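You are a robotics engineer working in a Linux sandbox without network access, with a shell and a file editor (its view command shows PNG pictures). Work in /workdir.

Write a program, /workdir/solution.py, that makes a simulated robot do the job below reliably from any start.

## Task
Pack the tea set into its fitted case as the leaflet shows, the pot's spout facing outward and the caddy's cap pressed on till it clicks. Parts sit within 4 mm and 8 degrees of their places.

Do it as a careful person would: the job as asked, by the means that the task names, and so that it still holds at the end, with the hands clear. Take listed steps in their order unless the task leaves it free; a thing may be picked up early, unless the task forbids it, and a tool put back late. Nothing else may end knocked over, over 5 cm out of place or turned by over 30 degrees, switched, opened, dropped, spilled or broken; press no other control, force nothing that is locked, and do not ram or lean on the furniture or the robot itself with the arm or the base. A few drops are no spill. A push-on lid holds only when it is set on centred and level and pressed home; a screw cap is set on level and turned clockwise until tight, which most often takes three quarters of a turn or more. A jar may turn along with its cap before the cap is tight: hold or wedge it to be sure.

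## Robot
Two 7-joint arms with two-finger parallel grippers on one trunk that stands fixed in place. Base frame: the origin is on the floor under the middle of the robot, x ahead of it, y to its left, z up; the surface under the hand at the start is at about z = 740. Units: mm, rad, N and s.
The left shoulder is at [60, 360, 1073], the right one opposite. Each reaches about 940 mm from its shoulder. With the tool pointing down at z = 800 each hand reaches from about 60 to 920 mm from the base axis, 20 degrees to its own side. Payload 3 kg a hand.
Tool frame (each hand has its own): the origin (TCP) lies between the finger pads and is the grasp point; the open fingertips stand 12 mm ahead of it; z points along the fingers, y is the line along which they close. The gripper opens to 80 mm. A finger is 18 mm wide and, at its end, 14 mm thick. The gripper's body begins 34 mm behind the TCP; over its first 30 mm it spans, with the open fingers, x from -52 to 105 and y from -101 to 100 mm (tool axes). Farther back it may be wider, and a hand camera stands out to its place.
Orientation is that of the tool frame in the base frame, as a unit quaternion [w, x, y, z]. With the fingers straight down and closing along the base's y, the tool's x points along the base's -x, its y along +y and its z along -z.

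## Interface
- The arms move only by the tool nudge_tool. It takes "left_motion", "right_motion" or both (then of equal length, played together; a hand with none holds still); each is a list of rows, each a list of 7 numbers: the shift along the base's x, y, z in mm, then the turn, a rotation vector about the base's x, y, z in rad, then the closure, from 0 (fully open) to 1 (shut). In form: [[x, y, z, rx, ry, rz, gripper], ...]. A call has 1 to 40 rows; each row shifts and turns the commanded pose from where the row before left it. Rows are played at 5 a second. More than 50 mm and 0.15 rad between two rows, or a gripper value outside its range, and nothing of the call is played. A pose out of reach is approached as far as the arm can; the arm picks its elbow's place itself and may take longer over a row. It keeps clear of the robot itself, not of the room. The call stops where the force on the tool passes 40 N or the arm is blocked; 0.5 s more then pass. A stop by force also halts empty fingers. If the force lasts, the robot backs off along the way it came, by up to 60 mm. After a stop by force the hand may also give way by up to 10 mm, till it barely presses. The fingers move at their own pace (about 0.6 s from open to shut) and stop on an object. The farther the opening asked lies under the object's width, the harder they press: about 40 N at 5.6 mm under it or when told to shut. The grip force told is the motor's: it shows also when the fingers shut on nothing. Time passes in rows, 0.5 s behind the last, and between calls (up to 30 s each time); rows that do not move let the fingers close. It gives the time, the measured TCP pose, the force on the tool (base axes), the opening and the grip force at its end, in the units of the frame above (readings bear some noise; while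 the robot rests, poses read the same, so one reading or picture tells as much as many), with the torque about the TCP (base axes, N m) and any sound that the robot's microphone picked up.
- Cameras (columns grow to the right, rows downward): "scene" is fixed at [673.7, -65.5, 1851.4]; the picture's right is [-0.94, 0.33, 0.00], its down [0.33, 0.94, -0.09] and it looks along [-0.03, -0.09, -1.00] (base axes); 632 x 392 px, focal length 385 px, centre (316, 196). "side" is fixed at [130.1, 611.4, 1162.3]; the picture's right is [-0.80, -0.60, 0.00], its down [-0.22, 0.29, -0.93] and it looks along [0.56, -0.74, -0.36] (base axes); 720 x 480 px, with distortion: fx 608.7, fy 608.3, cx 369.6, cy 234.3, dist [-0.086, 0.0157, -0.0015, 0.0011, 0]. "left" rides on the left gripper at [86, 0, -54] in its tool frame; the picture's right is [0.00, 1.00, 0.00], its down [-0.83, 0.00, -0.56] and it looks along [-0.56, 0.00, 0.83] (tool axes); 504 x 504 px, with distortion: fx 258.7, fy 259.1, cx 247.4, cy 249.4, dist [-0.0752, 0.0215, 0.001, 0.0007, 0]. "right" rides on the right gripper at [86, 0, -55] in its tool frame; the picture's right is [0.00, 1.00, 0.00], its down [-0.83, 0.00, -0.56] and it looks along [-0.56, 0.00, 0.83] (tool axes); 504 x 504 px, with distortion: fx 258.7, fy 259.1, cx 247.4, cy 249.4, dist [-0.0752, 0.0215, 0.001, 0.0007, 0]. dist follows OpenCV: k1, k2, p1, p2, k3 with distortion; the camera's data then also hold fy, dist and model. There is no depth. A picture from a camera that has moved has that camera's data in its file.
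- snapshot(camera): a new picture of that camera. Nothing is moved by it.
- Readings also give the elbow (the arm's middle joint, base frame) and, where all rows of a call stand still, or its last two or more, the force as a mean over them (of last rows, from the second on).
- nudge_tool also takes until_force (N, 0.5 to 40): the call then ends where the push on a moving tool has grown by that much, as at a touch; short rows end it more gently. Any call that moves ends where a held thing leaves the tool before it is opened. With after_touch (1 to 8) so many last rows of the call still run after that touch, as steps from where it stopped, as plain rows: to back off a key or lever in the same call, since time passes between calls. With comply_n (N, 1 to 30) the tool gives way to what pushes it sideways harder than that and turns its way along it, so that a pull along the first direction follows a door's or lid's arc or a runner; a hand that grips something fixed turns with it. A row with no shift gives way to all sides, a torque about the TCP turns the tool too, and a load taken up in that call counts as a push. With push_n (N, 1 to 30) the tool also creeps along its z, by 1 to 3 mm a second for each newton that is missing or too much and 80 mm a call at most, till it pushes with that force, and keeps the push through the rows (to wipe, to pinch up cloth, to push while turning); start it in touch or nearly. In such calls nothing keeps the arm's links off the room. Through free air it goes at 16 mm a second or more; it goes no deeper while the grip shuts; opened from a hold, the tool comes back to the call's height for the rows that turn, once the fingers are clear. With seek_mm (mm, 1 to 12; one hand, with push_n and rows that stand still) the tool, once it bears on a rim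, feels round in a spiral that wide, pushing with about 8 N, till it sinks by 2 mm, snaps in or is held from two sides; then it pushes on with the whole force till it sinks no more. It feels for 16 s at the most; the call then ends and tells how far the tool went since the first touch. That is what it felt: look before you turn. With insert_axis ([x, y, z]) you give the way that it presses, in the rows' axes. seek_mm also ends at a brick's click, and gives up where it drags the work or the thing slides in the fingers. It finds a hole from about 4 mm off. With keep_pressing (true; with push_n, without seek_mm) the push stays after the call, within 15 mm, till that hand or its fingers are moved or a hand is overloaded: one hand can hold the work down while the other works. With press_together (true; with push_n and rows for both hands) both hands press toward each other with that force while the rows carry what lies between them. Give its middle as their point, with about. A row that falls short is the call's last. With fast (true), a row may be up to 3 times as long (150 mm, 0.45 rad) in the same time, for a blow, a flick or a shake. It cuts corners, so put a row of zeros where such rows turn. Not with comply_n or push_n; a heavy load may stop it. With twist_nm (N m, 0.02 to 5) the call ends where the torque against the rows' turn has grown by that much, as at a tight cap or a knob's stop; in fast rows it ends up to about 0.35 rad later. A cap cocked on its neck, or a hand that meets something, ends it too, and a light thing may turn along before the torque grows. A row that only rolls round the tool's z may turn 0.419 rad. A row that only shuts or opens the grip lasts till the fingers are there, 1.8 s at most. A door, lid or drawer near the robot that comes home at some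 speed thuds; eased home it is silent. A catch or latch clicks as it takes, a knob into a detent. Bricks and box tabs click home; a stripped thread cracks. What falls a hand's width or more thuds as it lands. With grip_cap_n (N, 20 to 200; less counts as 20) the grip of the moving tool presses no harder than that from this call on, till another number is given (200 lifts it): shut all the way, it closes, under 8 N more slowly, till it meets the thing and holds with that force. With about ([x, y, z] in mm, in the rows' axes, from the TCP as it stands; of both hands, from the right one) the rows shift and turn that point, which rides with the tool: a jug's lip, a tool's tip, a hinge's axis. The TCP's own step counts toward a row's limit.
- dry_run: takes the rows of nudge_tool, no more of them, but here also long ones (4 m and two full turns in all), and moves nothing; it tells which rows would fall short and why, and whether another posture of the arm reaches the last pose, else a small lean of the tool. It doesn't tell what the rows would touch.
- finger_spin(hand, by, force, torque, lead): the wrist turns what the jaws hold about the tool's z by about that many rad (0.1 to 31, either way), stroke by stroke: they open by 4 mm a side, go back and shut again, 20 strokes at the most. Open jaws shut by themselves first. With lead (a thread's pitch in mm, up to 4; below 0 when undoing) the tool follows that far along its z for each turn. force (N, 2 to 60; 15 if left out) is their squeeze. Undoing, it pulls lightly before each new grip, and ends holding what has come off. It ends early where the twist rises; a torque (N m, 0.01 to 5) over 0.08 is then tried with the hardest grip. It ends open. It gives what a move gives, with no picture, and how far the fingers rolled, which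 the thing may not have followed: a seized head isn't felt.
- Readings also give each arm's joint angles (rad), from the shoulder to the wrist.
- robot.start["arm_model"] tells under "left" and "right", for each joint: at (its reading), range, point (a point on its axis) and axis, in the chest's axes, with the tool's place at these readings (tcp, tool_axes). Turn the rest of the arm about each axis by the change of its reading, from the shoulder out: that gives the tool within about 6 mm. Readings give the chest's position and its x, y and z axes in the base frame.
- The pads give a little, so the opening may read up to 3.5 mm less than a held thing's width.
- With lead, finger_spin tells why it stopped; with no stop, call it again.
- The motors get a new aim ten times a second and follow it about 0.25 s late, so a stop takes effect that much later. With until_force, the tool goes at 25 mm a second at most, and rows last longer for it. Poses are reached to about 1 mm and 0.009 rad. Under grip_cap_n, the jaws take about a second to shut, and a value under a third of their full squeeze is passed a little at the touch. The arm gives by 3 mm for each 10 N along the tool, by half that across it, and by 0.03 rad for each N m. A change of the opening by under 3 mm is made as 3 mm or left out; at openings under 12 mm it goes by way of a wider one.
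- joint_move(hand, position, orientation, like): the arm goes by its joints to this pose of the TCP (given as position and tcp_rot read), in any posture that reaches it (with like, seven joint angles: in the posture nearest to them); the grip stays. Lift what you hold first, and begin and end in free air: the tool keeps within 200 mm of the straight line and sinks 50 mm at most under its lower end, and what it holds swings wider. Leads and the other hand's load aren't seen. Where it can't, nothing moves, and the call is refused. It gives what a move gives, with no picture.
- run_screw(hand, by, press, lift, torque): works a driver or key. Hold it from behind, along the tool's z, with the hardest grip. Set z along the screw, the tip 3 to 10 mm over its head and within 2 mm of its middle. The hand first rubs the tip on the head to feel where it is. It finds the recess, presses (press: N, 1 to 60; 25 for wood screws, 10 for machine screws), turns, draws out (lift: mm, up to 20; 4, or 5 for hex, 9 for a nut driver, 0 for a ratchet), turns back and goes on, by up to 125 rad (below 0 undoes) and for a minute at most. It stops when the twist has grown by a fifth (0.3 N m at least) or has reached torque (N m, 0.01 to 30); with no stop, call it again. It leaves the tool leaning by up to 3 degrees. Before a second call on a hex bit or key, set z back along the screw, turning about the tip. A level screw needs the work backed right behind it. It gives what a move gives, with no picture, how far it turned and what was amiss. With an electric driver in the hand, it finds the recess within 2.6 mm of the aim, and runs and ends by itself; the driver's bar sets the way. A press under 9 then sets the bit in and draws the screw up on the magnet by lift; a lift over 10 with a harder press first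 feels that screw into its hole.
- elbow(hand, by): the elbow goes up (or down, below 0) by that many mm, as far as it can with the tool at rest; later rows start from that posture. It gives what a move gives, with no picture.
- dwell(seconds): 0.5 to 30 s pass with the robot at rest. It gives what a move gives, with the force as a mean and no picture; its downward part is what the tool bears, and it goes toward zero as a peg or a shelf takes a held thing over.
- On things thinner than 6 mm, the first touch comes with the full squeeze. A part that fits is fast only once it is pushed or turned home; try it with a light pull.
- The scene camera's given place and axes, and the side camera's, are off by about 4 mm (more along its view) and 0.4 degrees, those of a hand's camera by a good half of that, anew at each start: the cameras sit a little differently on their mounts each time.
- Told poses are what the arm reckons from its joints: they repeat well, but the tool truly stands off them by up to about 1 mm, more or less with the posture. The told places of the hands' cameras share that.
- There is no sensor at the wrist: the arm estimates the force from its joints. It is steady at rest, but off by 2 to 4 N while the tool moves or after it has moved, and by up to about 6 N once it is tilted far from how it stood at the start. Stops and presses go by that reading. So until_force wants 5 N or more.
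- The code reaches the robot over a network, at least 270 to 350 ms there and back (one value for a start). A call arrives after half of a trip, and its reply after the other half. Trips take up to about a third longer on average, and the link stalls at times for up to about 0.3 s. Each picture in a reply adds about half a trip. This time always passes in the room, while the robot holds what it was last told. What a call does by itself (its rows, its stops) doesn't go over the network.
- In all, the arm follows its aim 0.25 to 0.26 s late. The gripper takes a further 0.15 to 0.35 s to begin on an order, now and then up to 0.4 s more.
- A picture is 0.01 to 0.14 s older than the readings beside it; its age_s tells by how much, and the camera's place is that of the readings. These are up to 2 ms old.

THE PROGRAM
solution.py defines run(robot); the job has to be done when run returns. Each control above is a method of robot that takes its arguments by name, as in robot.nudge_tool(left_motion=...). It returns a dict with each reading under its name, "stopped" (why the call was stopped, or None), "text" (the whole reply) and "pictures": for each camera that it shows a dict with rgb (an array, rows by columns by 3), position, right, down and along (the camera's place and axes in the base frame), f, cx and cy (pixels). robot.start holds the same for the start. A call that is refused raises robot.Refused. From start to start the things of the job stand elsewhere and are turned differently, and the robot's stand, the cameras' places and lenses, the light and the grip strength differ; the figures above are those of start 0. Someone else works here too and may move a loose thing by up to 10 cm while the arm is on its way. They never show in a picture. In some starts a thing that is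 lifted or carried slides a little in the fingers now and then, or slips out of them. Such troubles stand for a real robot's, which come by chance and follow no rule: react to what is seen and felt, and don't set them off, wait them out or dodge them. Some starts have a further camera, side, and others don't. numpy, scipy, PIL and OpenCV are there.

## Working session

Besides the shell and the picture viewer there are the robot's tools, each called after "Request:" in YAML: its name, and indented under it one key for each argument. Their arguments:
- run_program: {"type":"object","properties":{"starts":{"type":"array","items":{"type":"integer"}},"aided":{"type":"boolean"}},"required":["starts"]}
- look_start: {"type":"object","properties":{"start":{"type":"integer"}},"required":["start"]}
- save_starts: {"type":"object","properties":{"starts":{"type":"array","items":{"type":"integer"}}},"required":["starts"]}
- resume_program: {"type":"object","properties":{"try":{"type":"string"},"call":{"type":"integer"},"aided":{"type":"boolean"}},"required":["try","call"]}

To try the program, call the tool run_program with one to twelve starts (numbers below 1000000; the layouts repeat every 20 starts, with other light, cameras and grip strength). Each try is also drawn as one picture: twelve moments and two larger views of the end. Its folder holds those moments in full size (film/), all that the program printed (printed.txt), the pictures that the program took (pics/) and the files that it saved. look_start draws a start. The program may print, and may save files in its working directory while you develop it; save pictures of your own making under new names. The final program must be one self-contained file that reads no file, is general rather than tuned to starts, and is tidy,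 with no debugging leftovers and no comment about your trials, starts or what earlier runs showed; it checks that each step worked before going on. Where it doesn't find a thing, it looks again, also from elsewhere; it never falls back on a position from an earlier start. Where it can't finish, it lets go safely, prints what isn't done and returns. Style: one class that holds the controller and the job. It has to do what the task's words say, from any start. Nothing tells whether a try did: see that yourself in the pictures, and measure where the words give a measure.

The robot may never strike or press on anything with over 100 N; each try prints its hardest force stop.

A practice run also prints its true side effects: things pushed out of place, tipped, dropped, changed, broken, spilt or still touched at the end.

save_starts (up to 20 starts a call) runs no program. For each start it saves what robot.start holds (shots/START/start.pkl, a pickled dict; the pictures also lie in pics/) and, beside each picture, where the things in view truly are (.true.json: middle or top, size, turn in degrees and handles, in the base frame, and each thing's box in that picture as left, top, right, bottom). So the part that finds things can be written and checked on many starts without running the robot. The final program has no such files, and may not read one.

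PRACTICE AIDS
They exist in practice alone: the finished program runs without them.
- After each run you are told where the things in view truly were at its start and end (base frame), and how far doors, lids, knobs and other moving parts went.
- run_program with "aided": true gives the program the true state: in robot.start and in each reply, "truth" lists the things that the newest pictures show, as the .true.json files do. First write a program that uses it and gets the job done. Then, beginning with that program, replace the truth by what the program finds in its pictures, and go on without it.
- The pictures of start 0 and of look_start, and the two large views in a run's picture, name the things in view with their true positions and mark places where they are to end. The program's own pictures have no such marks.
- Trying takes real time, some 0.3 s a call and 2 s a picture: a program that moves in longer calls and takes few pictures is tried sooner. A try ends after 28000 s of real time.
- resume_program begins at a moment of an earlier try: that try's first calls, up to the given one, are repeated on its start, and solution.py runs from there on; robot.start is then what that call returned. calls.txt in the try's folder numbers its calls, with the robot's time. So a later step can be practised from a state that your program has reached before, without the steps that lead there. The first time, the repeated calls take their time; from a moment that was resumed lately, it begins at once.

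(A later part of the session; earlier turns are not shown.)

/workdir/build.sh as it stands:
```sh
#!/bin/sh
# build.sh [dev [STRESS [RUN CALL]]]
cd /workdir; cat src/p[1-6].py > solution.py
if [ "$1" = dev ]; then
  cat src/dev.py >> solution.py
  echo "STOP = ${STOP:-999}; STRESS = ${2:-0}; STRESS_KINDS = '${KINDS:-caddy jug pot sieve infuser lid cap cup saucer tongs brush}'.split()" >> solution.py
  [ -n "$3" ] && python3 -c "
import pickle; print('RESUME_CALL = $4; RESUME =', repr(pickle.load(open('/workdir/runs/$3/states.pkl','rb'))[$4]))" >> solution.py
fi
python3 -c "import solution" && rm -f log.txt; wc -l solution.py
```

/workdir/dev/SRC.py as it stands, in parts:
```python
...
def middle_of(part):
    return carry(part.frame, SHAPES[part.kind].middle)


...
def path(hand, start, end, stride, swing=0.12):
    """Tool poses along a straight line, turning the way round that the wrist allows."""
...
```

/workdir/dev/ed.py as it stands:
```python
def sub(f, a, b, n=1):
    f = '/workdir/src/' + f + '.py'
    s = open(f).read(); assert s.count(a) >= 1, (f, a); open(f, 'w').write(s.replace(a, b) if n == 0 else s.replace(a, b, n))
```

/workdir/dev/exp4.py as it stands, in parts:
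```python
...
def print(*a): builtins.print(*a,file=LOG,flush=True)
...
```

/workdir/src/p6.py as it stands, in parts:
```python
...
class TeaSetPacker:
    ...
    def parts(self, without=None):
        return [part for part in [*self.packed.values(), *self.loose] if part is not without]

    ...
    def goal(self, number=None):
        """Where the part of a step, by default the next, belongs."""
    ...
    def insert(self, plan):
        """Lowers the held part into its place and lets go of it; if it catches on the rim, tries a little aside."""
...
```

```bash
cd /workdir; cat src/p2.py
```

```text
# ---------------------------------------------------------------- the tea set

TABLE_HEIGHT = 740.0
TRAY_THICKNESS = 9.0
CASE_HEIGHT = 38.0
CASE_TOP = TABLE_HEIGHT + TRAY_THICKNESS + CASE_HEIGHT


def jug_shape():
    lip = 4.3 * np.clip(1 - np.abs((np.arange(40) * 9 + 180) % 360 - 180) / 30, 0, 1)[:, None] ** 1.5 * ring(1)
    return solid(stack([(ring(0), 0, 'green'), (ring(18.7), 0, 'green'), (ring(23.4), 43.5, 'green'),
                        (ring(25.3) + lip, 58, 'green'), (ring(22.5) + lip, 58, 'green'), (ring(21), 43.5, 'green'),
                        (ring(17.3), 5.2, 'shade'), (ring(0), 5.2, 'shade')]))


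def tongs_shape():
    arm = [(-60, 1.35, 1.35), (-46.5, 2.15, 2.15), (-12, 5.1, 1.5), (45, 6.3, 1.6), (60, 4.5, 1.5)]
    shape = solid(*[bar([(x, oblong(half, 7.5) + (side * y, 7.5), 'cane') for x, y, half in arm]) for side in (-1, 1)])
    sides = np.where(shape.normals[:, 1] * shape.skin[:, 1] < 0, 'cleft', 'brass')
    shape.paints = np.where(np.abs(shape.normals[:, 1]) > 0.5, sides, 'cane')
    return shape


def brush_shape():
    sections = [(-55, 5.5, 6, 'bamboo'), (-52, 7, 7.5, 'bamboo'), (16, 7, 7.5, 'bamboo'), (18, 6.4, 6.4, 'brass'),
                (25.3, 6.4, 6.4, 'bristle'), (54.5, 6.2, 6.2, 'bristle')]
    return solid(bar([(x, rounded(wide, high, 2.6) + (0, 7.5), paint) for x, wide, high, paint in sections]))


SHAPES = {
    'pot': solid(
        lathe([(0, 0, 'clay'), (26, 0, 'clay'), (29.7, 3, 'clay'), (29.6, 45.4, 'clay'), (27.6, 51.3, 'clay'),
               (17.8, 52.3, 'clay'), (17.4, 48.2, 'shade'), (25.7, 43.7, 'shade'), (0, 4, 'shade')]),
        tube([(28.2, 23.2, 5.3), (35.2, 25.2, 5.1), (40.7, 31.2, 4.6), (43.2, 40.2, 4.2), (49.2, 49.4, 3.6)], 'clay'),
        tube([(x, z, 2.9) for x, z in [(-28, 43.7), (-40, 45.7), (-46.3, 42.7), (-49.7, 35.2), (-48.5, 24.5),
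                                       (-40, 16), (-28, 14.5)]], 'clay')),
    'jug': jug_shape(),
    'caddy': solid(lathe([(0, 0, 'blue'), (22, 0, 'blue'), (22, 48.2, 'brass'), (21.1, 50.5, 'brass'),
                          (18.6, 60.1, 'brass'), (18.1, 60.1, 'shade'), (19.9, 44.8, 'shade'), (0, 43, 'shade')])),
    'cap': solid(lathe([(0, 13, 'blue'), (20, 13, 'blue'), (21, 0, 'blue'), (22.3, 0, 'blue'), (22.3, 13.6, 'blue'),
                        (21.3, 15.2, 'blue'), (0, 15.2, 'blue')])),
    'sieve': solid(lathe([(0, 0, 'steel'), (15.1, 0, 'steel'), (21.5, 13, 'bamboo'), (27, 13, 'bamboo'),
                          (27.2, 22.2, 'bamboo'), (22.4, 22.2, 'bamboo'), (19.5, 12.3, 'steel'), (14.3, 1.3, 'steel'),
                          (0, 1.3, 'steel')])),
    'infuser': solid(lathe([(0, 0, 'steel'), (16.2, 0, 'steel'), (16.9, 29.8, 'steel'), (20.4, 29.8, 'steel'),
                            (20.7, 38.3, 'steel'), (16.8, 38.3, 'steel'), (13.4, 1.6, 'steel'), (0, 1.6, 'steel')])),
    'lid': solid(lathe([(0, 0, 'clay'), (14.8, 0, 'clay'), (14.5, 6.7, 'clay'), (20.8, 6.7, 'clay'),
                        (21.2, 9.1, 'clay'), (5.9, 12.9, 'clay'), (6.6, 22.6, 'clay'), (3.8, 23.7, 'clay'),
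                        (0, 24.2, 'clay')])),
    'cup': solid(lathe([(0, 0, 'green'), (14.5, 0, 'green'), (25, 36, 'glaze'), (23.8, 36, 'glaze'),
                        (14.7, 2.5, 'glaze'), (0, 2.5, 'glaze')])),
    'saucer': solid(
        stack([(rounded(0, 0, 0), 0, 'bamboo'), (rounded(25, 25, 6.5), 0, 'bamboo'),
               (rounded(25, 25, 6.5), 8, 'bamboo'), (rounded(0, 0, 0), 8, 'bamboo')]),
        lathe([(19.1, 7.9, 'bamboo'), (19.1, 8.1, 'bamboo'), (17.5, 8.1, 'bamboo'), (17.5, 7.9, 'bamboo')])),
    'tongs': tongs_shape(),
    'brush': brush_shape(),
}

BARS = ('tongs', 'brush')
ROUND = 360


def traits(hold, reach, rests, symmetry=ROUND, azimuths=range(0, 360, 15), lookalikes=((0, 180),)):
    """What the finder and the hands need to know of a kind of part.

    hold: the height at which the pads take it; reach: how far the fingertips pass that point;
    rests: the tilts at which it lies still; symmetry: how many turns about its z leave it as it was;
    azimuths: the sides from which it can be taken; lookalikes: (yaw, roll) of poses that look much the same.
    """
    return Record(hold=hold, reach=reach, rests=rests, symmetry=symmetry, azimuths=azimuths, lookalikes=lookalikes)


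ACROSS_SPOUT = [side + off for side in (0, 180) for off in (0, -15, 15, -30, 30)]
KINDS = {
    'cup': traits(36, 6.5, (0, 74, 180)),
    'jug': traits(57, 9, (0, 83, 180), 1, ACROSS_SPOUT, [(yaw, 0) for yaw in range(20, 360, 20)] + [(0, 180)]),
    'lid': traits(20, 5, (0, 137)),
    'pot': traits(41, 6, (0, 90, -90, 180), 1, ACROSS_SPOUT, [(180, 0), (0, 180), (180, 180)]),
    'cap': traits(8, 5, (0, 180)),
    'caddy': traits(43, 7, (0, 90, 180)),
    'saucer': traits(5, 3.5, (0, 180), 4, (0, 90, 180, 270)),
    'sieve': traits(18, 3.5, (0, 180)),
    'brush': traits(12, 3, (0,), 1, (0, 180), [(180, 0)]),
    'infuser': traits(34.5, 3.5, (0, 82, 180)),
    'tongs': traits(12, 3, (0,), 1, (0, 180), [(180, 0)]),
}

# The case's frame lies in the middle of the foam's top, the pot's pocket at +x and +y.
CASE_OUTLINE = oblong(102, 150)
FOAM_OUTLINE = oblong(97.1, 145.1)
POCKETS = [ring(30.5) + (52, 75), oblong(6.2, 55.3) + (52, 75), ring(22.5) + (52, -28), ring(22.9) + (52, -100),
           ring(23.5) + (-19.2, 102), ring(23.5) + (-19.2, 36),
           oblong(26, 26) + (-19.2, -68), oblong(11.9, 48) + (-19.2, -68),
           oblong(9, 61) + (-76.2, 68), oblong(18, 15) + (-76.2, 68),
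           oblong(8, 56) + (-76.2, -70), oblong(18, 15) + (-76.2, -70)]
TRAY_OUTLINE = oblong(128.5, 418)
LEAFLET_OUTLINE = oblong(155, 210)
LEAFLET_SLOPE = 60


def step(kind, place, seat, depth, yaw=0, onto=None):
    """A part's place in the case's frame: x and y, the height of its foot and how deep it is let in.

    A part that goes onto another is placed from that one's foot; onto is that one's number in STEPS.
    """
    return Record(kind=kind, frame=pose((*place, seat), turn(Z, yaw)), depth=depth, onto=onto)


STEPS = [step('caddy', (52, -100), -28, 28), step('jug', (52, -28), -28, 28, -90), step('pot', (52, 75), -28, 28, 90),
         step('sieve', (0, 0), 45, 13, onto=1), step('infuser', (0, 0), 22.3, 29.5, onto=2),
         step('lid', (0, 0), 31, 7, onto=4), step('cap', (0, 0), 48, 12, onto=0),
         step('cup', (-19.2, 102), -28, 28), step('cup', (-19.2, 36), -28, 28),
         step('cup', (0, 0), 9.7, 26.3, onto=7), step('cup', (0, 0), 9.7, 26.3, onto=8),
         *[step('saucer', (-19.2, -68), -depth, depth) for depth in (28, 20, 12, 4)],
         step('tongs', (-76.2, 68), -12, 12, -90), step('brush', (-76.2, -70), -12, 12, -90)]


def depth_in(polygon, points):
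    """How far the points lie inside a convex, anticlockwise polygon (below 0: outside)."""
    inward = unit(np.roll(polygon, -1, 0) - polygon)[:, ::-1] * [-1, 1]
    return (points[:, :2] @ inward.T - np.sum(polygon * inward, 1)).min(1)


def depth_in_pockets(points):
    return np.max([depth_in(pocket, points) for pocket in POCKETS], 0)


def plate(border, holes, paint, step):
    """A flat, level shape with holes."""
    corners = [np.c_[polygon, np.zeros(len(polygon))] for polygon in [border] + holes]
    points, tangents, lengths, _ = subdivide(np.vstack(corners), np.vstack([np.roll(c, -1, 0) for c in corners]), 4.0)
    skin = np.array(list(product(*[np.arange(-half + 1, half, step) for half in border[0]], [0.0])))
    for hole in holes:
        keep = depth_in(hole, points) < 0.5
        points, tangents, lengths, skin = points[keep], tangents[keep], lengths[keep], skin[depth_in(hole, skin) < 0]
    up = np.tile(Z, (len(points), 1))
    return Record(triangles=np.zeros((0, 3, 3)), facing=np.zeros((0, 3)), points=points, tangents=tangents,
                  lengths=lengths, one=up, other=up, marked=np.ones(len(points)), skin=skin,
                  normals=np.tile(Z, (len(skin), 1)), paints=np.full(len(skin), paint), corners=corners[0],
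                  middle=np.zeros(3), radius=np.linalg.norm(border[0]))


CASE = plate(FOAM_OUTLINE, POCKETS, 'foam', 4.0)
TRAY = plate(TRAY_OUTLINE, [], 'tray', 7.0)
LEAFLET = plate(LEAFLET_OUTLINE, [], 'paper', 10.0)
```

```bash
cd /workdir; ls runs | tail -30; ls runs/028_start54 runs/028_start54/pics | head -40; awk '$1>300 && $1<440' runs/028_start54/log.txt | cut -c1-200
```

```text
023_start8
024_start8
025_start0
025_start1
025_start10
025_start11
025_start12
025_start13
025_start15
025_start16
025_start17
025_start18
025_start19
025_start4
026_start4
027_start4
028_start42
028_start43
028_start44
028_start45
028_start46
028_start47
028_start48
028_start49
028_start50
028_start54
028_start55
028_start59
029_start59
030_start54
runs/028_start54:
calls.txt
film.png
log.txt
printed.txt
solution.py
states.pkl
 303.9   case #50 True [ 0.   0.2 -0.   0.  -0.  -0. ]
 303.9   inplace #50 2 True True e0.78 c0.69 s0.72 mm1162 [ 51.6  74.8 -28.2] t0.4 y90
 303.9 PACKED 3 pot [ 51.6  74.8 -28.2] t0.4 y90 | truth d[-0.1  0.6  0.7] t0 y-90.0 cpu 54
 303.9 -- attempt at call 161 [ 24  33  11 102  -7  44 -22] [ -8 -36  -5 152  -3  65 -10]
 310.8 plan 3 sieve right direct c2.1 lean 0 0 tilt 0 0 w54 open 70 head 45 45 call 163
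 317.3   study #53 True [ 592.1 -511.1  749.6] t0.0 y-1 s0.81 e0.84 | truth d[ 0.1 -0.1  0.7] t0 y-9.0
 317.3 plan 3 sieve right direct c2.1 lean 0 0 tilt 0 0 w54 open 70 head 44 45 call 167
 326.3   study #54 True [ 592.1 -511.2  749.8] t0.0 y-2 s0.82 e0.86 | truth d[ 0.1 -0.2  0.9] t0 y-9.0
 331.6   study #55 True [ 591.9 -511.3  749.7] t0.0 y1 s0.84 e0.87 | truth d[-0.1 -0.3  0.8] t0 y-9.0
 334.1   gap 52.8
 342.3   load #56 [-0.1  0.1  0.1 -0.  -0.1 -0. ] e0.86 gap 52.8 err [  0.9   0.4 -27.1  -0.4   0.2   0.4]
 342.3   case #56 True [-0.1  0.1 -0.2  0.  -0.  -0.1]
 344.9   load #57 [-0.  0.  0. -0. -0. -0.] e0.86 gap 52.8 err [ -0.3   0.7 -16.7   0.2  -0.1  -0.2]
 344.9   case #57 True [-0.2  0.   0.   0.  -0.  -0. ]
 347.0   load #58 [-0.  0.  0. -0. -0. -0.] e0.86 gap 52.8 err [ -0.3  -0.3 -16.4   0.1  -0.1   0.3]
 347.0   case #58 True [ 0.1  0.1 -0.1  0.  -0.   0. ]
 351.9   release [0.1 0.2 0.4 0.4 0.2 0.3] [-0.4, -0.8, -0.9] call 184
 359.1   case #59 True [ 0.1  0.   0.   0.  -0.   0. ]
 359.1   inplace #59 3 True True e0.85 c0.91 s0.82 mm375 [ 51.9 -28.1  17.5] t0.3 y0
 359.1 PACKED 4 sieve [ 51.9 -28.1  17.5] t0.3 y0 | truth d[0.3 0.1 1. ] t0 y-8.0 cpu 59
 359.1 -- attempt at call 189 [ -3 -37 -10 152  -6  65  -8] [ 24  23  -2 114   1  44 -23]
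 366.7 plan 4 infuser left direct c3.4 lean 0 0 tilt 0 0 w41 open 57 head -61 -60 call 191
 370.7   study #60 True [654.7 241.6 749.6] t0.0 y-2 s0.71 e0.75 | truth d[-0.3 -0.4  0.8] t0 y122.0
 370.7 plan 4 infuser left direct c3.4 lean 0 0 tilt 0 0 w41 open 57 head -62 -60 call 194
 380.1   study #61 True [654.7 241.7 749.8] t0.0 y-2 s0.71 e0.82 | truth d[-0.3 -0.3  1. ] t0 y122.0
 385.6   study #62 True [655.  241.5 749.7] t0.0 y-3 s0.67 e0.78 | truth d[-0.  -0.5  0.9] t0 y122.0
 388.2   gap 40.0
 395.5   load #63 [-0.5 -0.2  0.2 -0.  -0.2 -0. ] e0.81 gap 40.0 err [  0.4   0.2 -43.1   0.4   0.4   0.3]
 395.5   case #63 True [-0.  -0.3  0.2  0.  -0.   0.1]
 398.2   load #64 [-0.2 -0.1  0.1  0.  -0.1  0. ] e0.81 gap 40.0 err [  0.    0.3 -34.    0.    0.2  -0.1]
 398.2   case #64 True [-0.1  0.1  0.2  0.  -0.  -0. ]
 404.7   release [ 0.5 -0.2  0.8  0.2  0.4  0.2] [0.8, -1.3, -1.0] call 209
 411.6   case #65 True [ 0.3  0.  -0.   0.  -0.   0. ]
 411.6   inplace #65 4 True True e0.84 c0.87 s0.79 mm226 [52.1 75.4 -5.9] t0.1 y-0
 411.6 PACKED 5 infuser [52.1 75.4 -5.9] t0.1 y-0 | truth d[0.3 0.5 1.1] t0 y123.0 cpu 65
 411.6 -- attempt at call 214 [ 32  34   3  94  -2  52 -24] [  4 -38 -16 152 -11  66  -4]
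 411.6 plan 5 lid left direct c1.8 lean 0 0 tilt 0 0 w13 open 29 head -78 -75 call 215
 419.1   study #66 True [577.7  99.9 749.9] t0.0 y-3 s0.83 e0.90 | truth d[-0.3 -0.1  1. ] t0 y-90.0
 419.1 plan 5 lid left direct c1.8 lean 0 0 tilt 0 0 w13 open 29 head -78 -75 call 219
 427.4   study #67 True [577.8  99.8 750. ] t0.0 y-3 s0.78 e0.84 | truth d[-0.2 -0.2  1.1] t0 y-90.0
 432.7   study #68 True [577.8 100.4 750. ] t0.0 y-2 s0.73 e0.85 | truth d[-0.2  0.4  1.1] t0 y-90.0
 434.8   gap 12.0ls: cannot access 'runs/028_start54/pics': No such file or directory
```

```bash
cd /workdir; grep -l "sieve no longer" runs/*/log.txt; grep -c "" runs/028_start54/calls.txt; sed -n 160,220p runs/028_start54/calls.txt | cut -c1-200
```

```text
runs/013_start9/log.txt
runs/016_start14/log.txt
runs/016_start2/log.txt
runs/028_start45/log.txt
runs/028_start54/log.txt
671
160 303.9 s nudge_tool
161 304.3 s snapshot
162 310.8 s nudge_tool
163 311.1 s dry_run
164 314.1 s nudge_tool
165 317.3 s nudge_tool
166 317.7 s snapshot
167 320.0 s dry_run
168 322.2 s nudge_tool
169 326.3 s nudge_tool
170 326.6 s snapshot
171 328.4 s nudge_tool
172 331.6 s nudge_tool
173 331.9 s snapshot
174 334.1 s nudge_tool
175 335.4 s nudge_tool
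176 337.2 s nudge_tool
177 342.3 s nudge_tool
178 342.6 s snapshot
179 344.9 s nudge_tool
180 345.3 s snapshot
181 347.0 s nudge_tool
182 347.3 s snapshot
183 349.3 s nudge_tool
184 351.9 s nudge_tool
185 353.6 s nudge_tool
186 354.7 s nudge_tool
187 357.3 s nudge_tool
188 359.1 s nudge_tool
189 359.5 s snapshot
190 366.7 s nudge_tool
191 367.1 s dry_run
192 370.7 s nudge_tool
193 371.1 s snapshot
194 373.9 s dry_run
195 375.9 s nudge_tool
196 380.1 s nudge_tool
197 380.4 s snapshot
198 382.2 s nudge_tool
199 385.6 s nudge_tool
200 386.0 s snapshot
201 388.2 s nudge_tool
202 389.4 s nudge_tool
203 391.2 s nudge_tool
204 395.5 s nudge_tool
205 395.8 s snapshot
206 398.2 s nudge_tool
207 398.5 s snapshot
208 400.4 s nudge_tool
209 404.7 s nudge_tool
210 406.1 s nudge_tool
211 407.1 s nudge_tool
212 409.8 s nudge_tool
213 411.6 s nudge_tool
214 411.9 s snapshot
215 414.6 s dry_run
216 416.6 s nudge_tool
217 419.1 s nudge_tool
218 419.4 s snapshot
219 421.2 s dry_run
220 423.4 s nudge_tool
```

```bash
cd /workdir; cat solution.py | head -60; ls -R runs/030_start54 | head -40; cat runs/030_start54/printed.txt | head -30; tail -5 runs/030_start54/calls.txt; for r in 013_start9 016_start14 016_start2 028_start45; do echo == $r; grep -E "PACKED [1-7] |release|pressed|no longer|refound" runs/$r/log.txt | head -20 | cut -c1-220; done
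```

```text
import numpy as np
def rows(*dz, g=1): return [[0, 0, d, 0, 0, 0, g] if np.isscalar(d) else [*d, 0, 0, 0, g] for d in dz]
LOG = open('log.txt', 'w'); LAST = [None]
def show(robot, tag, r, always=False):
    s = robot.snapshot(camera='right')
    T = {t['name'].split()[-1]: (*[int(x) for x in t['centre']], t['tilt'], int(t['yaw'])) for t in s['truth']}
    now = (T.get('sieve'), T.get('jug'), T.get('caddy'))
    if always or now != LAST[0]: print(tag, r['time_s'], 'SNAP' if 'snap' in r['text'] else '', r['right_position'], r['right_wrist_force'], 'S', now[0], 'J', now[1], 'C', now[2], file=LOG, flush=True)
    LAST[0] = now
    return not now[0] or now[0][2] != 815
def run(robot):
    r = robot.start
    if show(robot, 'start', r, True): return
    for k in range(30):
        r = robot.nudge_tool(right_motion=rows(0, 0), push_n=26, comply_n=2)
        if k < 2: print(r['text'][-600:], file=LOG)
        if show(robot, 'push %d' % k, r, k < 3): return
        if r['right_wrist_force'][2] > 4: r = robot.nudge_tool(right_motion=rows(0.45 * r['right_wrist_force'][2], 0))
    for k in range(30):
        f0 = np.array(r['right_wrist_force']); n = 0
        while r['right_wrist_force'][2] < 20 and n < 20:
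            a = 0.15 * (np.array(r['right_wrist_force']) - f0); n += 1
            r = robot.nudge_tool(right_motion=rows((a[0], a[1], -1)))
        r = robot.nudge_tool(right_motion=rows(n / 2, n / 2, 0, 0))
        if show(robot, 'steps %d %d' % (k, n), r, k < 3): return
runs/030_start54:
calls.txt
film
film.png
log.txt
pics
printed.txt
solution.py

runs/030_start54/film:
00_0s.png
01_26s.png
02_46s.png
03_73s.png
04_93s.png
05_158s.png
06_194s.png
07_245s.png
08_288s.png
09_357s.png
10_423s.png
11_497s.png

runs/030_start54/pics:
299_right.json
299_right.png
256 491.2 s snapshot
257 493.6 s nudge_tool
258 493.9 s snapshot
259 496.0 s nudge_tool
260 496.4 s snapshot
== 013_start9
 165.5   release [-0.1 -0.5  0.8  0.2 -0.1 -0. ] [-0.8, 0.6, 3.2] call 85
 172.4 PACKED 1 caddy [ 51.9 -99.9 -27.3] t0.9 y15 | truth d[ 0.1  1.1 -0.1] t0 y-13.0 cpu 35
 218.8   release [-0.1 -0.   1.   0.1 -0.1  0. ] [-1.4, 0.2, 3.1] call 113
 237.1 PACKED 2 jug [ 51.5 -27.1 -27.6] t0.2 y-91 | truth d[-0.9  1.1 -0.6] t0 y-91.0 cpu 38
 289.8   release [-0.4 -0.2  0.3  0.1  0.   0.1] [1.1, -0.5, -0.2] call 152
 307.6 PACKED 3 pot [ 51.7  74.6 -28.4] t0.1 y90 | truth d[ 0.6  1.4 -1.5] t0 y-90.0 cpu 41
 353.1   release [-0.1  0.3  0.9 -0.1  0.   0.1] [0.1, 1.0, 3.0] call 186
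 360.5 PACKED 4 sieve [ 51.2 -26.7  18. ] t0.3 y-0 | truth d[-1.   0.3 -0.1] t0 y-100.0 cpu 44
 402.8   release [ 0.6 -0.1 -0.   0.1  0.2  0.1] [0.5, -0.8, 1.3] call 211
 410.1 PACKED 5 infuser [52.7 75.1 -4.9] t0.5 y150 | truth d[0.4 1.3 0.2] t0 y-15.0 cpu 46
 458.5   release [ 0.2  0.5  0.7  0.  -0.   0.3] [0.1, 0.9, 3.0] call 243
 465.6 PACKED 6 lid [53.  76.8 25.6] t0.8 y-0 | truth d[-0.2  0.6 -0.3] t0 y-90.0 cpu 48
 507.4   pressed True [1.0, 1.3, 0.3]
 509.3   release [ 0.2 -0.2 -0.3 -0.  -0.2  0. ] [0.5, 1.7, 0.8] call 271
 516.5 PACKED 7 cap [  51.2 -100.3   21.2] t0.7 y-0  cpu 49
 533.9 PRINT The sieve no longer sits right.
 555.3 refound [('sieve', '[ 796.9 -194.   748.2] t0.0 y-155', 0.76, '| truth d[-1.1  1.  -0.8] t0 y-96.0')] []
 592.7   release [ 1.   0.2  1.  -0.  -0.1  0.3] [-0.9, 0.4, 4.6] call 324
 600.1 PACKED 7 sieve [ 52.  -26.9  18.2] t0.4 y-120 | truth d[-1.3  0.3  0. ] t0 y-59.0 cpu 53
 647.6   release [-0.3  0.3  0.2 -0.1  0.  -0.2] [-0.5, 0.7, 2.2] call 349
== 016_start14
 161.3   release [ 0.4 -0.6 -0.1  0.   0.1 -0.2] [0.7, -1.8, -0.5] call 86
 168.4 PACKED 1 caddy [ 52.5 -99.7 -28.7] t0.8 y0 | truth d[ 0.5  1.6 -0.6] t0 y-90.0 cpu 38
 212.4   release [ 0.4 -0.5  1.3  0.  -0.2  0.2] [1.5, -0.9, -0.8] call 116
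 229.0 PACKED 2 jug [ 52.2 -26.8 -27.8] t0.4 y-90 | truth d[0.1 0.6 0.1] t0 y-90.0 cpu 41
 279.4   release [-0.1 -0.2  0.1 -0.  -0.1  0. ] [-0.1, -1.6, 1.1] call 156
 295.9 PACKED 3 pot [ 52.2  73.9 -28.3] t0.2 y90 | truth d[-0.3  0.3 -0.4] t0 y-90.0 cpu 44
 338.9   release [1.1 0.1 1.1 0.1 0.1 0.2] [-1.3, -1.0, 3.8] call 188
 345.7 PACKED 4 sieve [ 52.9 -27.1  18.1] t0.3 y0 | truth d[0.  0.6 1.1] t0 y-9.0 cpu 46
 388.3   release [ 0.4 -0.6 -0.  -0.   0.  -0. ] [-1.3, -0.5, 2.8] call 213
 395.4 PACKED 5 infuser [53.2 73.3 -5.2] t0.7 y-0 | truth d[-0.3  0.2  1.1] t0 y115.0 cpu 51
 430.7   release [ 0.3 -1.3  2.1 -0.5 -0.3 -0.3] [-2.1, 0.2, 4.9] call 240
 437.9 PACKED 6 lid [53.9 72.5 25.8] t0.2 y0 | truth d[ 0.5 -0.5  0.8] t0 y-89.0 cpu 53
 490.7   pressed True [-0.3, -0.4, -0.8]
 492.1   release [ 0.6  0.   0.7  0.1 -0.1  0. ] [-2.1, -2.4, 1.7] call 278
 498.8 PACKED 7 cap [  51.7 -100.3   20.6] t0.7 y15  cpu 54
 515.4 PRINT The sieve no longer sits right.
 538.4 refound [('sieve', '[ 622.5 -129.8  845.2] t150.8 y-51', 0.54, '| truth d[-5.4 -4.3 11.6] t33 y-27.0')] []
 615.4   release [-254.1   14.   -48.8  -21.8   34.    -0.4] [-2.3, -3.0, -0.6] call 335
 642.3 refound [('sieve', '[ 362.9 -111.7  762.2] t180.0 y-4', 0.58, '| truth d[ -7.1   1.3 -12.8] t147 y-68.0')] []
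 703.2   release [-265.5    6.9  -39.   -69.3   69.    -0.1] [-3.6, -2.2, 1.1] call 373
== 016_start2
 180.1   release [ 0.9  0.7  0.4  0.   0.1 -0.1] [-0.9, -1.9, 2.0] call 92
 187.6 PACKED 1 caddy [ 52.8 -99.  -28.2] t0.8 y15 | truth d[ 0.9 -0.4  0.8] t0 y-101.0 cpu 40
 239.6   release [-0.   0.1  1.5 -0.3  0.1 -0.2] [-2.7, -0.3, 2.5] call 120
 257.9 PACKED 2 jug [ 51.1 -27.2 -27.6] t0.0 y-91 | truth d[ 0.4 -0.2  1.3] t0 y-90.0 cpu 43
 331.5   release [ 0.4  0.3  0.2  0.  -0.1 -0. ] [0.3, 1.5, 6.6] call 173
 349.4 PACKED 3 pot [ 51.3  74.  -28.2] t0.5 y90 | truth d[-0.6  0.7  0.9] t0 y-90.0 cpu 46
 387.3 refound [('sieve', '[ 634.7 -347.5  750.3] t0.0 y0', 0.83, '| truth d[-0.3 -0.5  1.3] t0 y-91.0')] []
 433.3   release [ 0.6 -0.2  0.9  0.2  0.1 -0.1] [-1.8, -1.2, 1.2] call 226
 440.7 PACKED 4 sieve [ 51.5 -27.5  18.1] t0.2 y-0 | truth d[-0.2 -0.5  2.1] t0 y-93.0 cpu 52
 486.7   release [ 0.2 -0.   0.2 -0.1  0.1 -0.2] [0.9, 0.6, 3.2] call 251
 494.2 PACKED 5 infuser [51.5 73.6 -4.9] t0.5 y105 | truth d[-0.9  0.3  2.4] t0 y-163.0 cpu 56
 535.4   release [ 0.5  0.   1.   0.1 -0.2  0.1] [-0.2, 1.2, 4.7] call 280
 542.7 PACKED 6 lid [51.2 72.2 26.1] t0.2 y0 | truth d[0.1 0.1 2.3] t0 y-92.0 cpu 58
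 597.5   pressed True [0.1, -1.5, 2.0]
 599.1   release [-0.4  0.1  0.2  0.1 -0.4 -0.1] [0.9, -1.3, 1.6] call 316
 606.3 PACKED 7 cap [ 50.8 -99.8  21.5] t1.2 y0  cpu 59
 629.5 PRINT The sieve no longer sits right.
 659.8 refound [('sieve', '[622.2 -32.1 845.5] t148.7 y155', 0.62, '| truth d[-2.9 -6.2 12.1] t32 y-122.0')] []
 740.9   release [-263.9  -29.7  -48.5  -34.2   34.2    0.1] [2.4, 1.0, 2.4] call 375
 769.9 refound [('sieve', '[366.9 -50.5 762.9] t180.0 y-2', 0.63, '| truth d[-0.1 -0.5  0.9] t180 y56.0')] []
== 028_start45
 171.9   release [ 0.2 -0.4  0.5  0.2 -0.1 -0. ] [2.0, 1.7, 3.2] call 89
 178.9 PACKED 1 caddy [  52.  -101.   -27.9] t0.1 y166 | truth d[ 0.1 -0.1  0.5] t0 y-169.0 cpu 52
 223.8   release [ 0.1 -0.5  1.5  0.  -0.1  0. ] [1.9, 0.6, 3.1] call 117
 241.0 PACKED 2 jug [ 52.3 -28.7 -27.8] t0.4 y-90 | truth d[0.3 0.3 0.5] t0 y-90.0 cpu 56
 289.4   release [ 0.1 -0.1  1.  -0.  -0.  -0.3] [0.3, 1.4, -1.0] call 151
 306.3 PACKED 3 pot [ 51.7  74.9 -28.3] t0.7 y89 | truth d[ 0.4  0.9 -0.1] t0 y-90.0 cpu 59
 358.7   release [ 0.2  0.6  1.1 -0.2 -0.2  0. ] [1.6, -0.7, 3.9] call 187
 365.6 PACKED 4 sieve [ 51.3 -28.3  17.8] t0.5 y0 | truth d[ 0.5 -0.2  1.2] t0 y-50.0 cpu 63
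 410.2   release [0.3 0.1 1.2 0.1 0.4 0.1] [-0.2, 1.3, -1.8] call 212
 417.1 PACKED 5 infuser [52.1 74.8 -5.8] t0.3 y-15 | truth d[0.7 0.1 0.5] t0 y-112.0 cpu 69
 453.8   release [ 0.1  0.2  1.   0.3  0.1 -0.1] [0.5, 1.3, -1.1] call 237
 460.7 PACKED 6 lid [52.6 74.2 25.3] t0.2 y0 | truth d[0.8 0.4 0.4] t0 y-91.0 cpu 72
 495.6 refound [('cap', '[ 598.8 -347.7  749.8] t0.0 y-1', 0.75, '')] []
 549.5   pressed True [2.0, -0.5, 0.5]
 550.9   release [-0.4 -0.   1.3 -0.1 -0.3  0.1] [2.2, -0.8, 0.9] call 296
 558.1 PACKED 7 cap [  51.  -102.5   22.5] t2.6 y-0  cpu 79
 581.7 PRINT The sieve no longer sits right.
 614.5 refound [('sieve', '[752.8  53.1 762.7] t180.0 y-6', 0.46, '| truth d[-8.2  1.1 -6.4] t164 y-75.0')] []
 718.8   release [-257.8   50.9   37.2   48.6  -48.9   -0.1] [0.1, 0.8, -0.1] call 364
 741.5 refound [('sieve', '[381.7  43.7 740.5] t0.0 y-2', 0.72, '| truth d[-0.3 -0.3  0.6] t0 y-74.0')] []
```

```bash
cd /workdir; cat > solution.py <<'EOF'
def run(robot):
    for k in range(3):
        s = robot.snapshot(camera='left' if k < 2 else 'scene')
        print([(t['name'].split()[-1], t['centre'], t['tilt'], t['yaw']) for t in s['truth'] if t['name'].split()[-1] in ('sieve', 'jug')])
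EOF
```

```text
(no output)
```

Request:
resume_program:
  try: "028_start54"
  call: 207
  aided: true

```text
start 54: the program ran to its end; ended at 400 s after 3 calls; force stops 0; side effects: ts infuser is still touched; picture: runs/031_start54/film.png
truly, at the start (base frame, mm): small clay pot middle [660.0, 145.0, 775.0], turned -82.0 degrees; steel infuser middle [655.0, 242.0, 768.0], turned 122.0 degrees; clay pot lid middle [578.0, 100.0, 761.0], turned -90.0 degrees; pale green serving jug middle [665.0, -305.0, 778.0], turned -90.0 degrees; bamboo sieve middle [592.0, -511.0, 760.0], turned -9.0 degrees; blue tea caddy middle [670.0, -475.0, 779.0], turned -90.0 degrees; pale green tasting cup middle [575.0, 190.0, 767.0], turned -90.0 degrees; pale green tasting cup middle [546.0, 355.0, 759.0], turned 1.0 degrees; pale green tasting cup middle [580.0, -305.0, 767.0], turned -90.0 degrees; pale green tasting cup middle [585.0, -390.0, 767.0], turned -90.0 degrees; square bamboo saucer middle [495.0, 105.0, 753.0], turned -96.0 degrees; square bamboo saucer middle [490.0, 190.0, 753.0], turned -92.0 degrees; square bamboo saucer middle [347.0, 266.0, 744.0], turned 1.0 degrees; square bamboo saucer middle [495.0, -305.0, 753.0], turned -84.0 degrees; bamboo tongs middle [515.0, -431.0, 756.0], turned -90.0 degrees; bamboo pot brush middle [472.0, -430.0, 756.0], turned -90.0 degrees
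truly, at the end (base frame, mm): small clay pot middle [625.0, -26.0, 785.0], turned -90.0 degrees; steel infuser middle [624.0, -25.0, 834.0], turned 123.0 degrees; clay pot lid middle [578.0, 100.0, 761.0], turned -90.0 degrees; pale green serving jug middle [625.0, -128.0, 788.0], turned -90.0 degrees; bamboo sieve middle [727.0, -102.0, 757.0], turned -125.0 degrees; blue tea caddy middle [625.0, -201.0, 789.0], turned -95.0 degrees; pale green tasting cup middle [575.0, 190.0, 767.0], turned -90.0 degrees; pale green tasting cup middle [546.0, 355.0, 759.0], turned 1.0 degrees; pale green tasting cup middle [580.0, -305.0, 767.0], turned -90.0 degrees; pale green tasting cup middle [585.0, -390.0, 767.0], turned -90.0 degrees; square bamboo saucer middle [495.0, 105.0, 753.0], turned -96.0 degrees; square bamboo saucer middle [490.0, 190.0, 753.0], turned -92.0 degrees; square bamboo saucer middle [347.0, 266.0, 744.0], turned 1.0 degrees; square bamboo saucer middle [495.0, -305.0, 753.0], turned -84.0 degrees; bamboo tongs middle [515.0, -431.0, 756.0], turned -90.0 degrees; bamboo pot brush middle [472.0, -430.0, 756.0], turned -90.0 degrees
[('jug', [625.0, -128.0, 788.0], 0, -90.0), ('sieve', [727.0, -102.0, 757.0], 167, -125.0)]
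[('jug', [625.0, -128.0, 788.0], 0, -90.0), ('sieve', [727.0, -102.0, 757.0], 167, -125.0)]
[('jug', [625.0, -128.0, 788.0], 0, -90.0), ('sieve', [727.0, -102.0, 757.0], 167, -125.0)]
```

```bash
cd /workdir; cat > solution.py <<'EOF'
def run(robot):
    def show():
        s = robot.snapshot(camera='scene')
        print(s['time_s'], [(t['name'].split()[-1], t['centre'], t['tilt'], t['yaw']) for t in s['truth'] if t['name'].split()[-1] in ('sieve', 'jug')])
    show()
    for k in range(8):
        robot.dwell(seconds=10)
        show()
EOF
```

```text
(no output)
```

Request:
resume_program:
  try: "028_start54"
  call: 190
  aided: true

```text
start 54: the program crashed; ended at 367 s after 1 calls; force stops 0; side effects: none; picture: runs/032_start54/film.png
truly, at the start (base frame, mm): small clay pot middle [660.0, 145.0, 775.0], turned -82.0 degrees; steel infuser middle [655.0, 242.0, 768.0], turned 122.0 degrees; clay pot lid middle [578.0, 100.0, 761.0], turned -90.0 degrees; pale green serving jug middle [665.0, -305.0, 778.0], turned -90.0 degrees; bamboo sieve middle [592.0, -511.0, 760.0], turned -9.0 degrees; blue tea caddy middle [670.0, -475.0, 779.0], turned -90.0 degrees; pale green tasting cup middle [575.0, 190.0, 767.0], turned -90.0 degrees; pale green tasting cup middle [546.0, 355.0, 759.0], turned 1.0 degrees; pale green tasting cup middle [580.0, -305.0, 767.0], turned -90.0 degrees; pale green tasting cup middle [585.0, -390.0, 767.0], turned -90.0 degrees; square bamboo saucer middle [495.0, 105.0, 753.0], turned -96.0 degrees; square bamboo saucer middle [490.0, 190.0, 753.0], turned -92.0 degrees; square bamboo saucer middle [347.0, 266.0, 744.0], turned 1.0 degrees; square bamboo saucer middle [495.0, -305.0, 753.0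], turned -84.0 degrees; bamboo tongs middle [515.0, -431.0, 756.0], turned -90.0 degrees; bamboo pot brush middle [472.0, -430.0, 756.0], turned -90.0 degrees
truly, at the end (base frame, mm): small clay pot middle [625.0, -26.0, 785.0], turned -90.0 degrees; steel infuser middle [655.0, 242.0, 768.0], turned 122.0 degrees; clay pot lid middle [578.0, 100.0, 761.0], turned -90.0 degrees; pale green serving jug middle [625.0, -128.0, 788.0], turned -90.0 degrees; bamboo sieve middle [625.0, -128.0, 815.0], turned -8.0 degrees; blue tea caddy middle [625.0, -201.0, 789.0], turned -95.0 degrees; pale green tasting cup middle [575.0, 190.0, 767.0], turned -90.0 degrees; pale green tasting cup middle [546.0, 355.0, 759.0], turned 1.0 degrees; pale green tasting cup middle [580.0, -305.0, 767.0], turned -90.0 degrees; pale green tasting cup middle [585.0, -390.0, 767.0], turned -90.0 degrees; square bamboo saucer middle [495.0, 105.0, 753.0], turned -96.0 degrees; square bamboo saucer middle [490.0, 190.0, 753.0], turned -92.0 degrees; square bamboo saucer middle [347.0, 266.0, 744.0], turned 1.0 degrees; square bamboo saucer middle [495.0, -305.0, 753.0], turned -84.0 degrees; bamboo tongs middle [515.0, -431.0, 756.0], turned -90.0 degrees; bamboo pot brush middle [472.0, -430.0, 756.0], turned -90.0 degrees
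Traceback (most recent call last):
  File "solution.py", line 5, in run
    show()
    ~~~~^^
  File "solution.py", line 4, in show
    print(s['time_s'], [(t['name'].split()[-1], t['centre'], t['tilt'], t['yaw']) for t in s['truth'] if t['name'].split()[-1] in ('sieve', 'jug')])
          ~^^^^^^^^^^
KeyError: 'time_s'
```

```bash
cd /workdir; cat > solution.py <<'EOF'
def run(robot):
    last = None
    for k in range(14):
        r = robot.dwell(seconds=3 if k < 11 else 30)
        s = robot.snapshot(camera='scene')
        now = [(t['name'].split()[-1], t['centre'], t['tilt'], t['yaw']) for t in s['truth'] if t['name'].split()[-1] in ('sieve', 'jug')]
        if now != last or 'heard' in r['text']: print(r['time_s'], now, [l for l in r['text'].splitlines() if 'heard' in l])
        last = now
EOF
```

```text
(no output)
```

Request:
resume_program:
  try: "028_start54"
  call: 190
  aided: true

```text
start 54: the program ran to its end; ended at 509 s after 28 calls; force stops 0; side effects: none; picture: runs/033_start54/film.png
truly, at the start (base frame, mm): small clay pot middle [660.0, 145.0, 775.0], turned -82.0 degrees; steel infuser middle [655.0, 242.0, 768.0], turned 122.0 degrees; clay pot lid middle [578.0, 100.0, 761.0], turned -90.0 degrees; pale green serving jug middle [665.0, -305.0, 778.0], turned -90.0 degrees; bamboo sieve middle [592.0, -511.0, 760.0], turned -9.0 degrees; blue tea caddy middle [670.0, -475.0, 779.0], turned -90.0 degrees; pale green tasting cup middle [575.0, 190.0, 767.0], turned -90.0 degrees; pale green tasting cup middle [546.0, 355.0, 759.0], turned 1.0 degrees; pale green tasting cup middle [580.0, -305.0, 767.0], turned -90.0 degrees; pale green tasting cup middle [585.0, -390.0, 767.0], turned -90.0 degrees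; square bamboo saucer middle [495.0, 105.0, 753.0], turned -96.0 degrees; square bamboo saucer middle [490.0, 190.0, 753.0], turned -92.0 degrees; square bamboo saucer middle [347.0, 266.0, 744.0], turned 1.0 degrees; square bamboo saucer middle [495.0, -305.0, 753.0], turned -84.0 degrees; bamboo tongs middle [515.0, -431.0, 756.0], turned -90.0 degrees; bamboo pot brush middle [472.0, -430.0, 756.0], turned -90.0 degrees
truly, at the end (base frame, mm): small clay pot middle [625.0, -26.0, 785.0], turned -90.0 degrees; steel infuser middle [655.0, 242.0, 768.0], turned 122.0 degrees; clay pot lid middle [578.0, 100.0, 761.0], turned -90.0 degrees; pale green serving jug middle [625.0, -128.0, 788.0], turned -90.0 degrees; bamboo sieve middle [625.0, -128.0, 815.0], turned -8.0 degrees; blue tea caddy middle [625.0, -201.0, 789.0], turned -95.0 degrees; pale green tasting cup middle [575.0, 190.0, 767.0], turned -90.0 degrees; pale green tasting cup middle [546.0, 355.0, 759.0], turned 1.0 degrees; pale green tasting cup middle [580.0, -305.0, 767.0], turned -90.0 degrees; pale green tasting cup middle [585.0, -390.0, 767.0], turned -90.0 degrees; square bamboo saucer middle [495.0, 105.0, 753.0], turned -96.0 degrees; square bamboo saucer middle [490.0, 190.0, 753.0], turned -92.0 degrees; square bamboo saucer middle [347.0, 266.0, 744.0], turned 1.0 degrees; square bamboo saucer middle [495.0, -305.0, 753.0], turned -84.0 degrees; bamboo tongs middle [515.0, -431.0, 756.0], turned -90.0 degrees; bamboo pot brush middle [472.0, -430.0, 756.0], turned -90.0 degrees
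370.6 [('jug', [625.0, -128.0, 788.0], 0, -90.0), ('sieve', [625.0, -128.0, 815.0], 0, -8.0)] []
```

```bash
cd /workdir; cat > solution.py <<'EOF'
def run(robot):
    r = robot.start
    print(r['left_position'], r['right_position'], r['left_elbow'], r['right_elbow'], [l for l in r['text'].splitlines() if 'heard' in l])
    s = robot.snapshot(camera='scene')
    print([(t['name'].split()[-1], t['centre'], t['tilt'], t['yaw']) for t in s['truth'] if t['name'].split()[-1] in ('sieve', 'jug')])
EOF
```

```text
(no output)
```

Request:
resume_program:
  try: "028_start54"
  call: 203
  aided: true

```text
start 54: the program ran to its end; ended at 392 s after 1 calls; force stops 0; side effects: ts infuser is still touched; picture: runs/034_start54/film.png
truly, at the start (base frame, mm): small clay pot middle [660.0, 145.0, 775.0], turned -82.0 degrees; steel infuser middle [655.0, 242.0, 768.0], turned 122.0 degrees; clay pot lid middle [578.0, 100.0, 761.0], turned -90.0 degrees; pale green serving jug middle [665.0, -305.0, 778.0], turned -90.0 degrees; bamboo sieve middle [592.0, -511.0, 760.0], turned -9.0 degrees; blue tea caddy middle [670.0, -475.0, 779.0], turned -90.0 degrees; pale green tasting cup middle [575.0, 190.0, 767.0], turned -90.0 degrees; pale green tasting cup middle [546.0, 355.0, 759.0], turned 1.0 degrees; pale green tasting cup middle [580.0, -305.0, 767.0], turned -90.0 degrees; pale green tasting cup middle [585.0, -390.0, 767.0], turned -90.0 degrees; square bamboo saucer middle [495.0, 105.0, 753.0], turned -96.0 degrees; square bamboo saucer middle [490.0, 190.0, 753.0], turned -92.0 degrees; square bamboo saucer middle [347.0, 266.0, 744.0], turned 1.0 degrees; square bamboo saucer middle [495.0, -305.0, 753.0], turned -84.0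 degrees; bamboo tongs middle [515.0, -431.0, 756.0], turned -90.0 degrees; bamboo pot brush middle [472.0, -430.0, 756.0], turned -90.0 degrees
truly, at the end (base frame, mm): small clay pot middle [625.0, -26.0, 785.0], turned -90.0 degrees; steel infuser middle [654.0, 242.0, 792.0], turned 121.0 degrees; clay pot lid middle [578.0, 100.0, 761.0], turned -90.0 degrees; pale green serving jug middle [625.0, -128.0, 788.0], turned -90.0 degrees; bamboo sieve middle [727.0, -102.0, 757.0], turned -125.0 degrees; blue tea caddy middle [625.0, -201.0, 789.0], turned -95.0 degrees; pale green tasting cup middle [575.0, 190.0, 767.0], turned -90.0 degrees; pale green tasting cup middle [546.0, 355.0, 759.0], turned 1.0 degrees; pale green tasting cup middle [580.0, -305.0, 767.0], turned -90.0 degrees; pale green tasting cup middle [585.0, -390.0, 767.0], turned -90.0 degrees; square bamboo saucer middle [495.0, 105.0, 753.0], turned -96.0 degrees; square bamboo saucer middle [490.0, 190.0, 753.0], turned -92.0 degrees; square bamboo saucer middle [347.0, 266.0, 744.0], turned 1.0 degrees; square bamboo saucer middle [495.0, -305.0, 753.0], turned -84.0 degrees; bamboo tongs middle [515.0, -431.0, 756.0], turned -90.0 degrees; bamboo pot brush middle [472.0, -430.0, 756.0], turned -90.0 degrees
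[654.3, 242.1, 816.9] [399.4, -440.0, 1079.5] [291.0, 310.9, 1298.1] [-70.1, -392.3, 1371.1] []
[('jug', [625.0, -128.0, 788.0], 0, -90.0), ('sieve', [727.0, -102.0, 757.0], 167, -125.0)]
```

```bash
cd /workdir; cat dev/ed.py; grep -n "def middle_of" -A4 src/*.py; python3 - <<'EOF'
import sys; sys.path.insert(0, 'dev')
from ed import sub
sub('p6', '''        """Looks whether the packed parts that lie uppermost still sit right; those that don't are due again."""
''', '''        """Looks whether the packed parts that lie uppermost still sit right.

        Those that don't are due again; once they are found, a second look goes to what they have laid bare.
        """
''')
sub('p6', '''        places = {number: self.goal(number)[:2, 3] for number in self.packed}
        for number, place in places.items():
            part = self.packed[number]
            covered = any(later > number and np.linalg.norm(other - place) < 10 for later, other in places.items())
            if not covered''', '''        middles = [middle_of(part) for part in self.parts()]
        for number, part in list(self.packed.items()):
            covered = any(np.hypot(x, y) < 20 and z > 3 for x, y, z in middles - middle_of(part))
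            if not covered''')
sub('p6', '''        self.handled = self.inspection_due = False

    # -- the job''', '''        self.inspection_due, self.handled = self.handled and bool(self.lost), False

    # -- the job''')
EOF
./build.sh; python3 - <<'EOF'
import solution as s, numpy as np
fr = {}
for n, st in enumerate(s.STEPS):
    fr[n] = st.frame if st.onto is None else fr[st.onto] @ st.frame
    print(n, st.kind, s.middle_of(s.Record(kind=st.kind, frame=fr[n])).round(1))
EOF
```

```text
def sub(f, a, b, n=1):
    f = '/workdir/src/' + f + '.py'
    s = open(f).read(); assert s.count(a) >= 1, (f, a); open(f, 'w').write(s.replace(a, b) if n == 0 else s.replace(a, b, n))
src/p4.py:191:def middle_of(part):
src/p4.py-192-    return carry(part.frame, SHAPES[part.kind].middle)
src/p4.py-193-
src/p4.py-194-
src/p4.py-195-def tilt_of(frame):
1870 solution.py
0 caddy [  52.  -100.     2.1]
1 jug [ 52.  -30.2   1. ]
2 pot [52.  74.8 -1.9]
3 sieve [ 52.  -28.   28.1]
4 infuser [52.  75.  13.4]
5 lid [52.  75.  37.4]
6 cap [  52.  -100.    27.6]
7 cup [-19.2 102.  -10. ]
8 cup [-19.2  36.  -10. ]
9 cup [-19.2 102.   -0.3]
10 cup [-19.2  36.   -0.3]
11 saucer [-19.2 -68.  -24. ]
12 saucer [-19.2 -68.  -16. ]
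13 saucer [-19.2 -68.   -8. ]
14 saucer [-19.2 -68.    0. ]
15 tongs [-76.2  68.   -4.5]
16 brush [-76.2 -69.8  -4.5]
```

```bash
cd /workdir; cp -r src src_035; tail -3 solution.py; awk 'length>120' solution.py | wc -l
```

```text
def run(robot):
    TeaSetPacker(robot).run()
0
```

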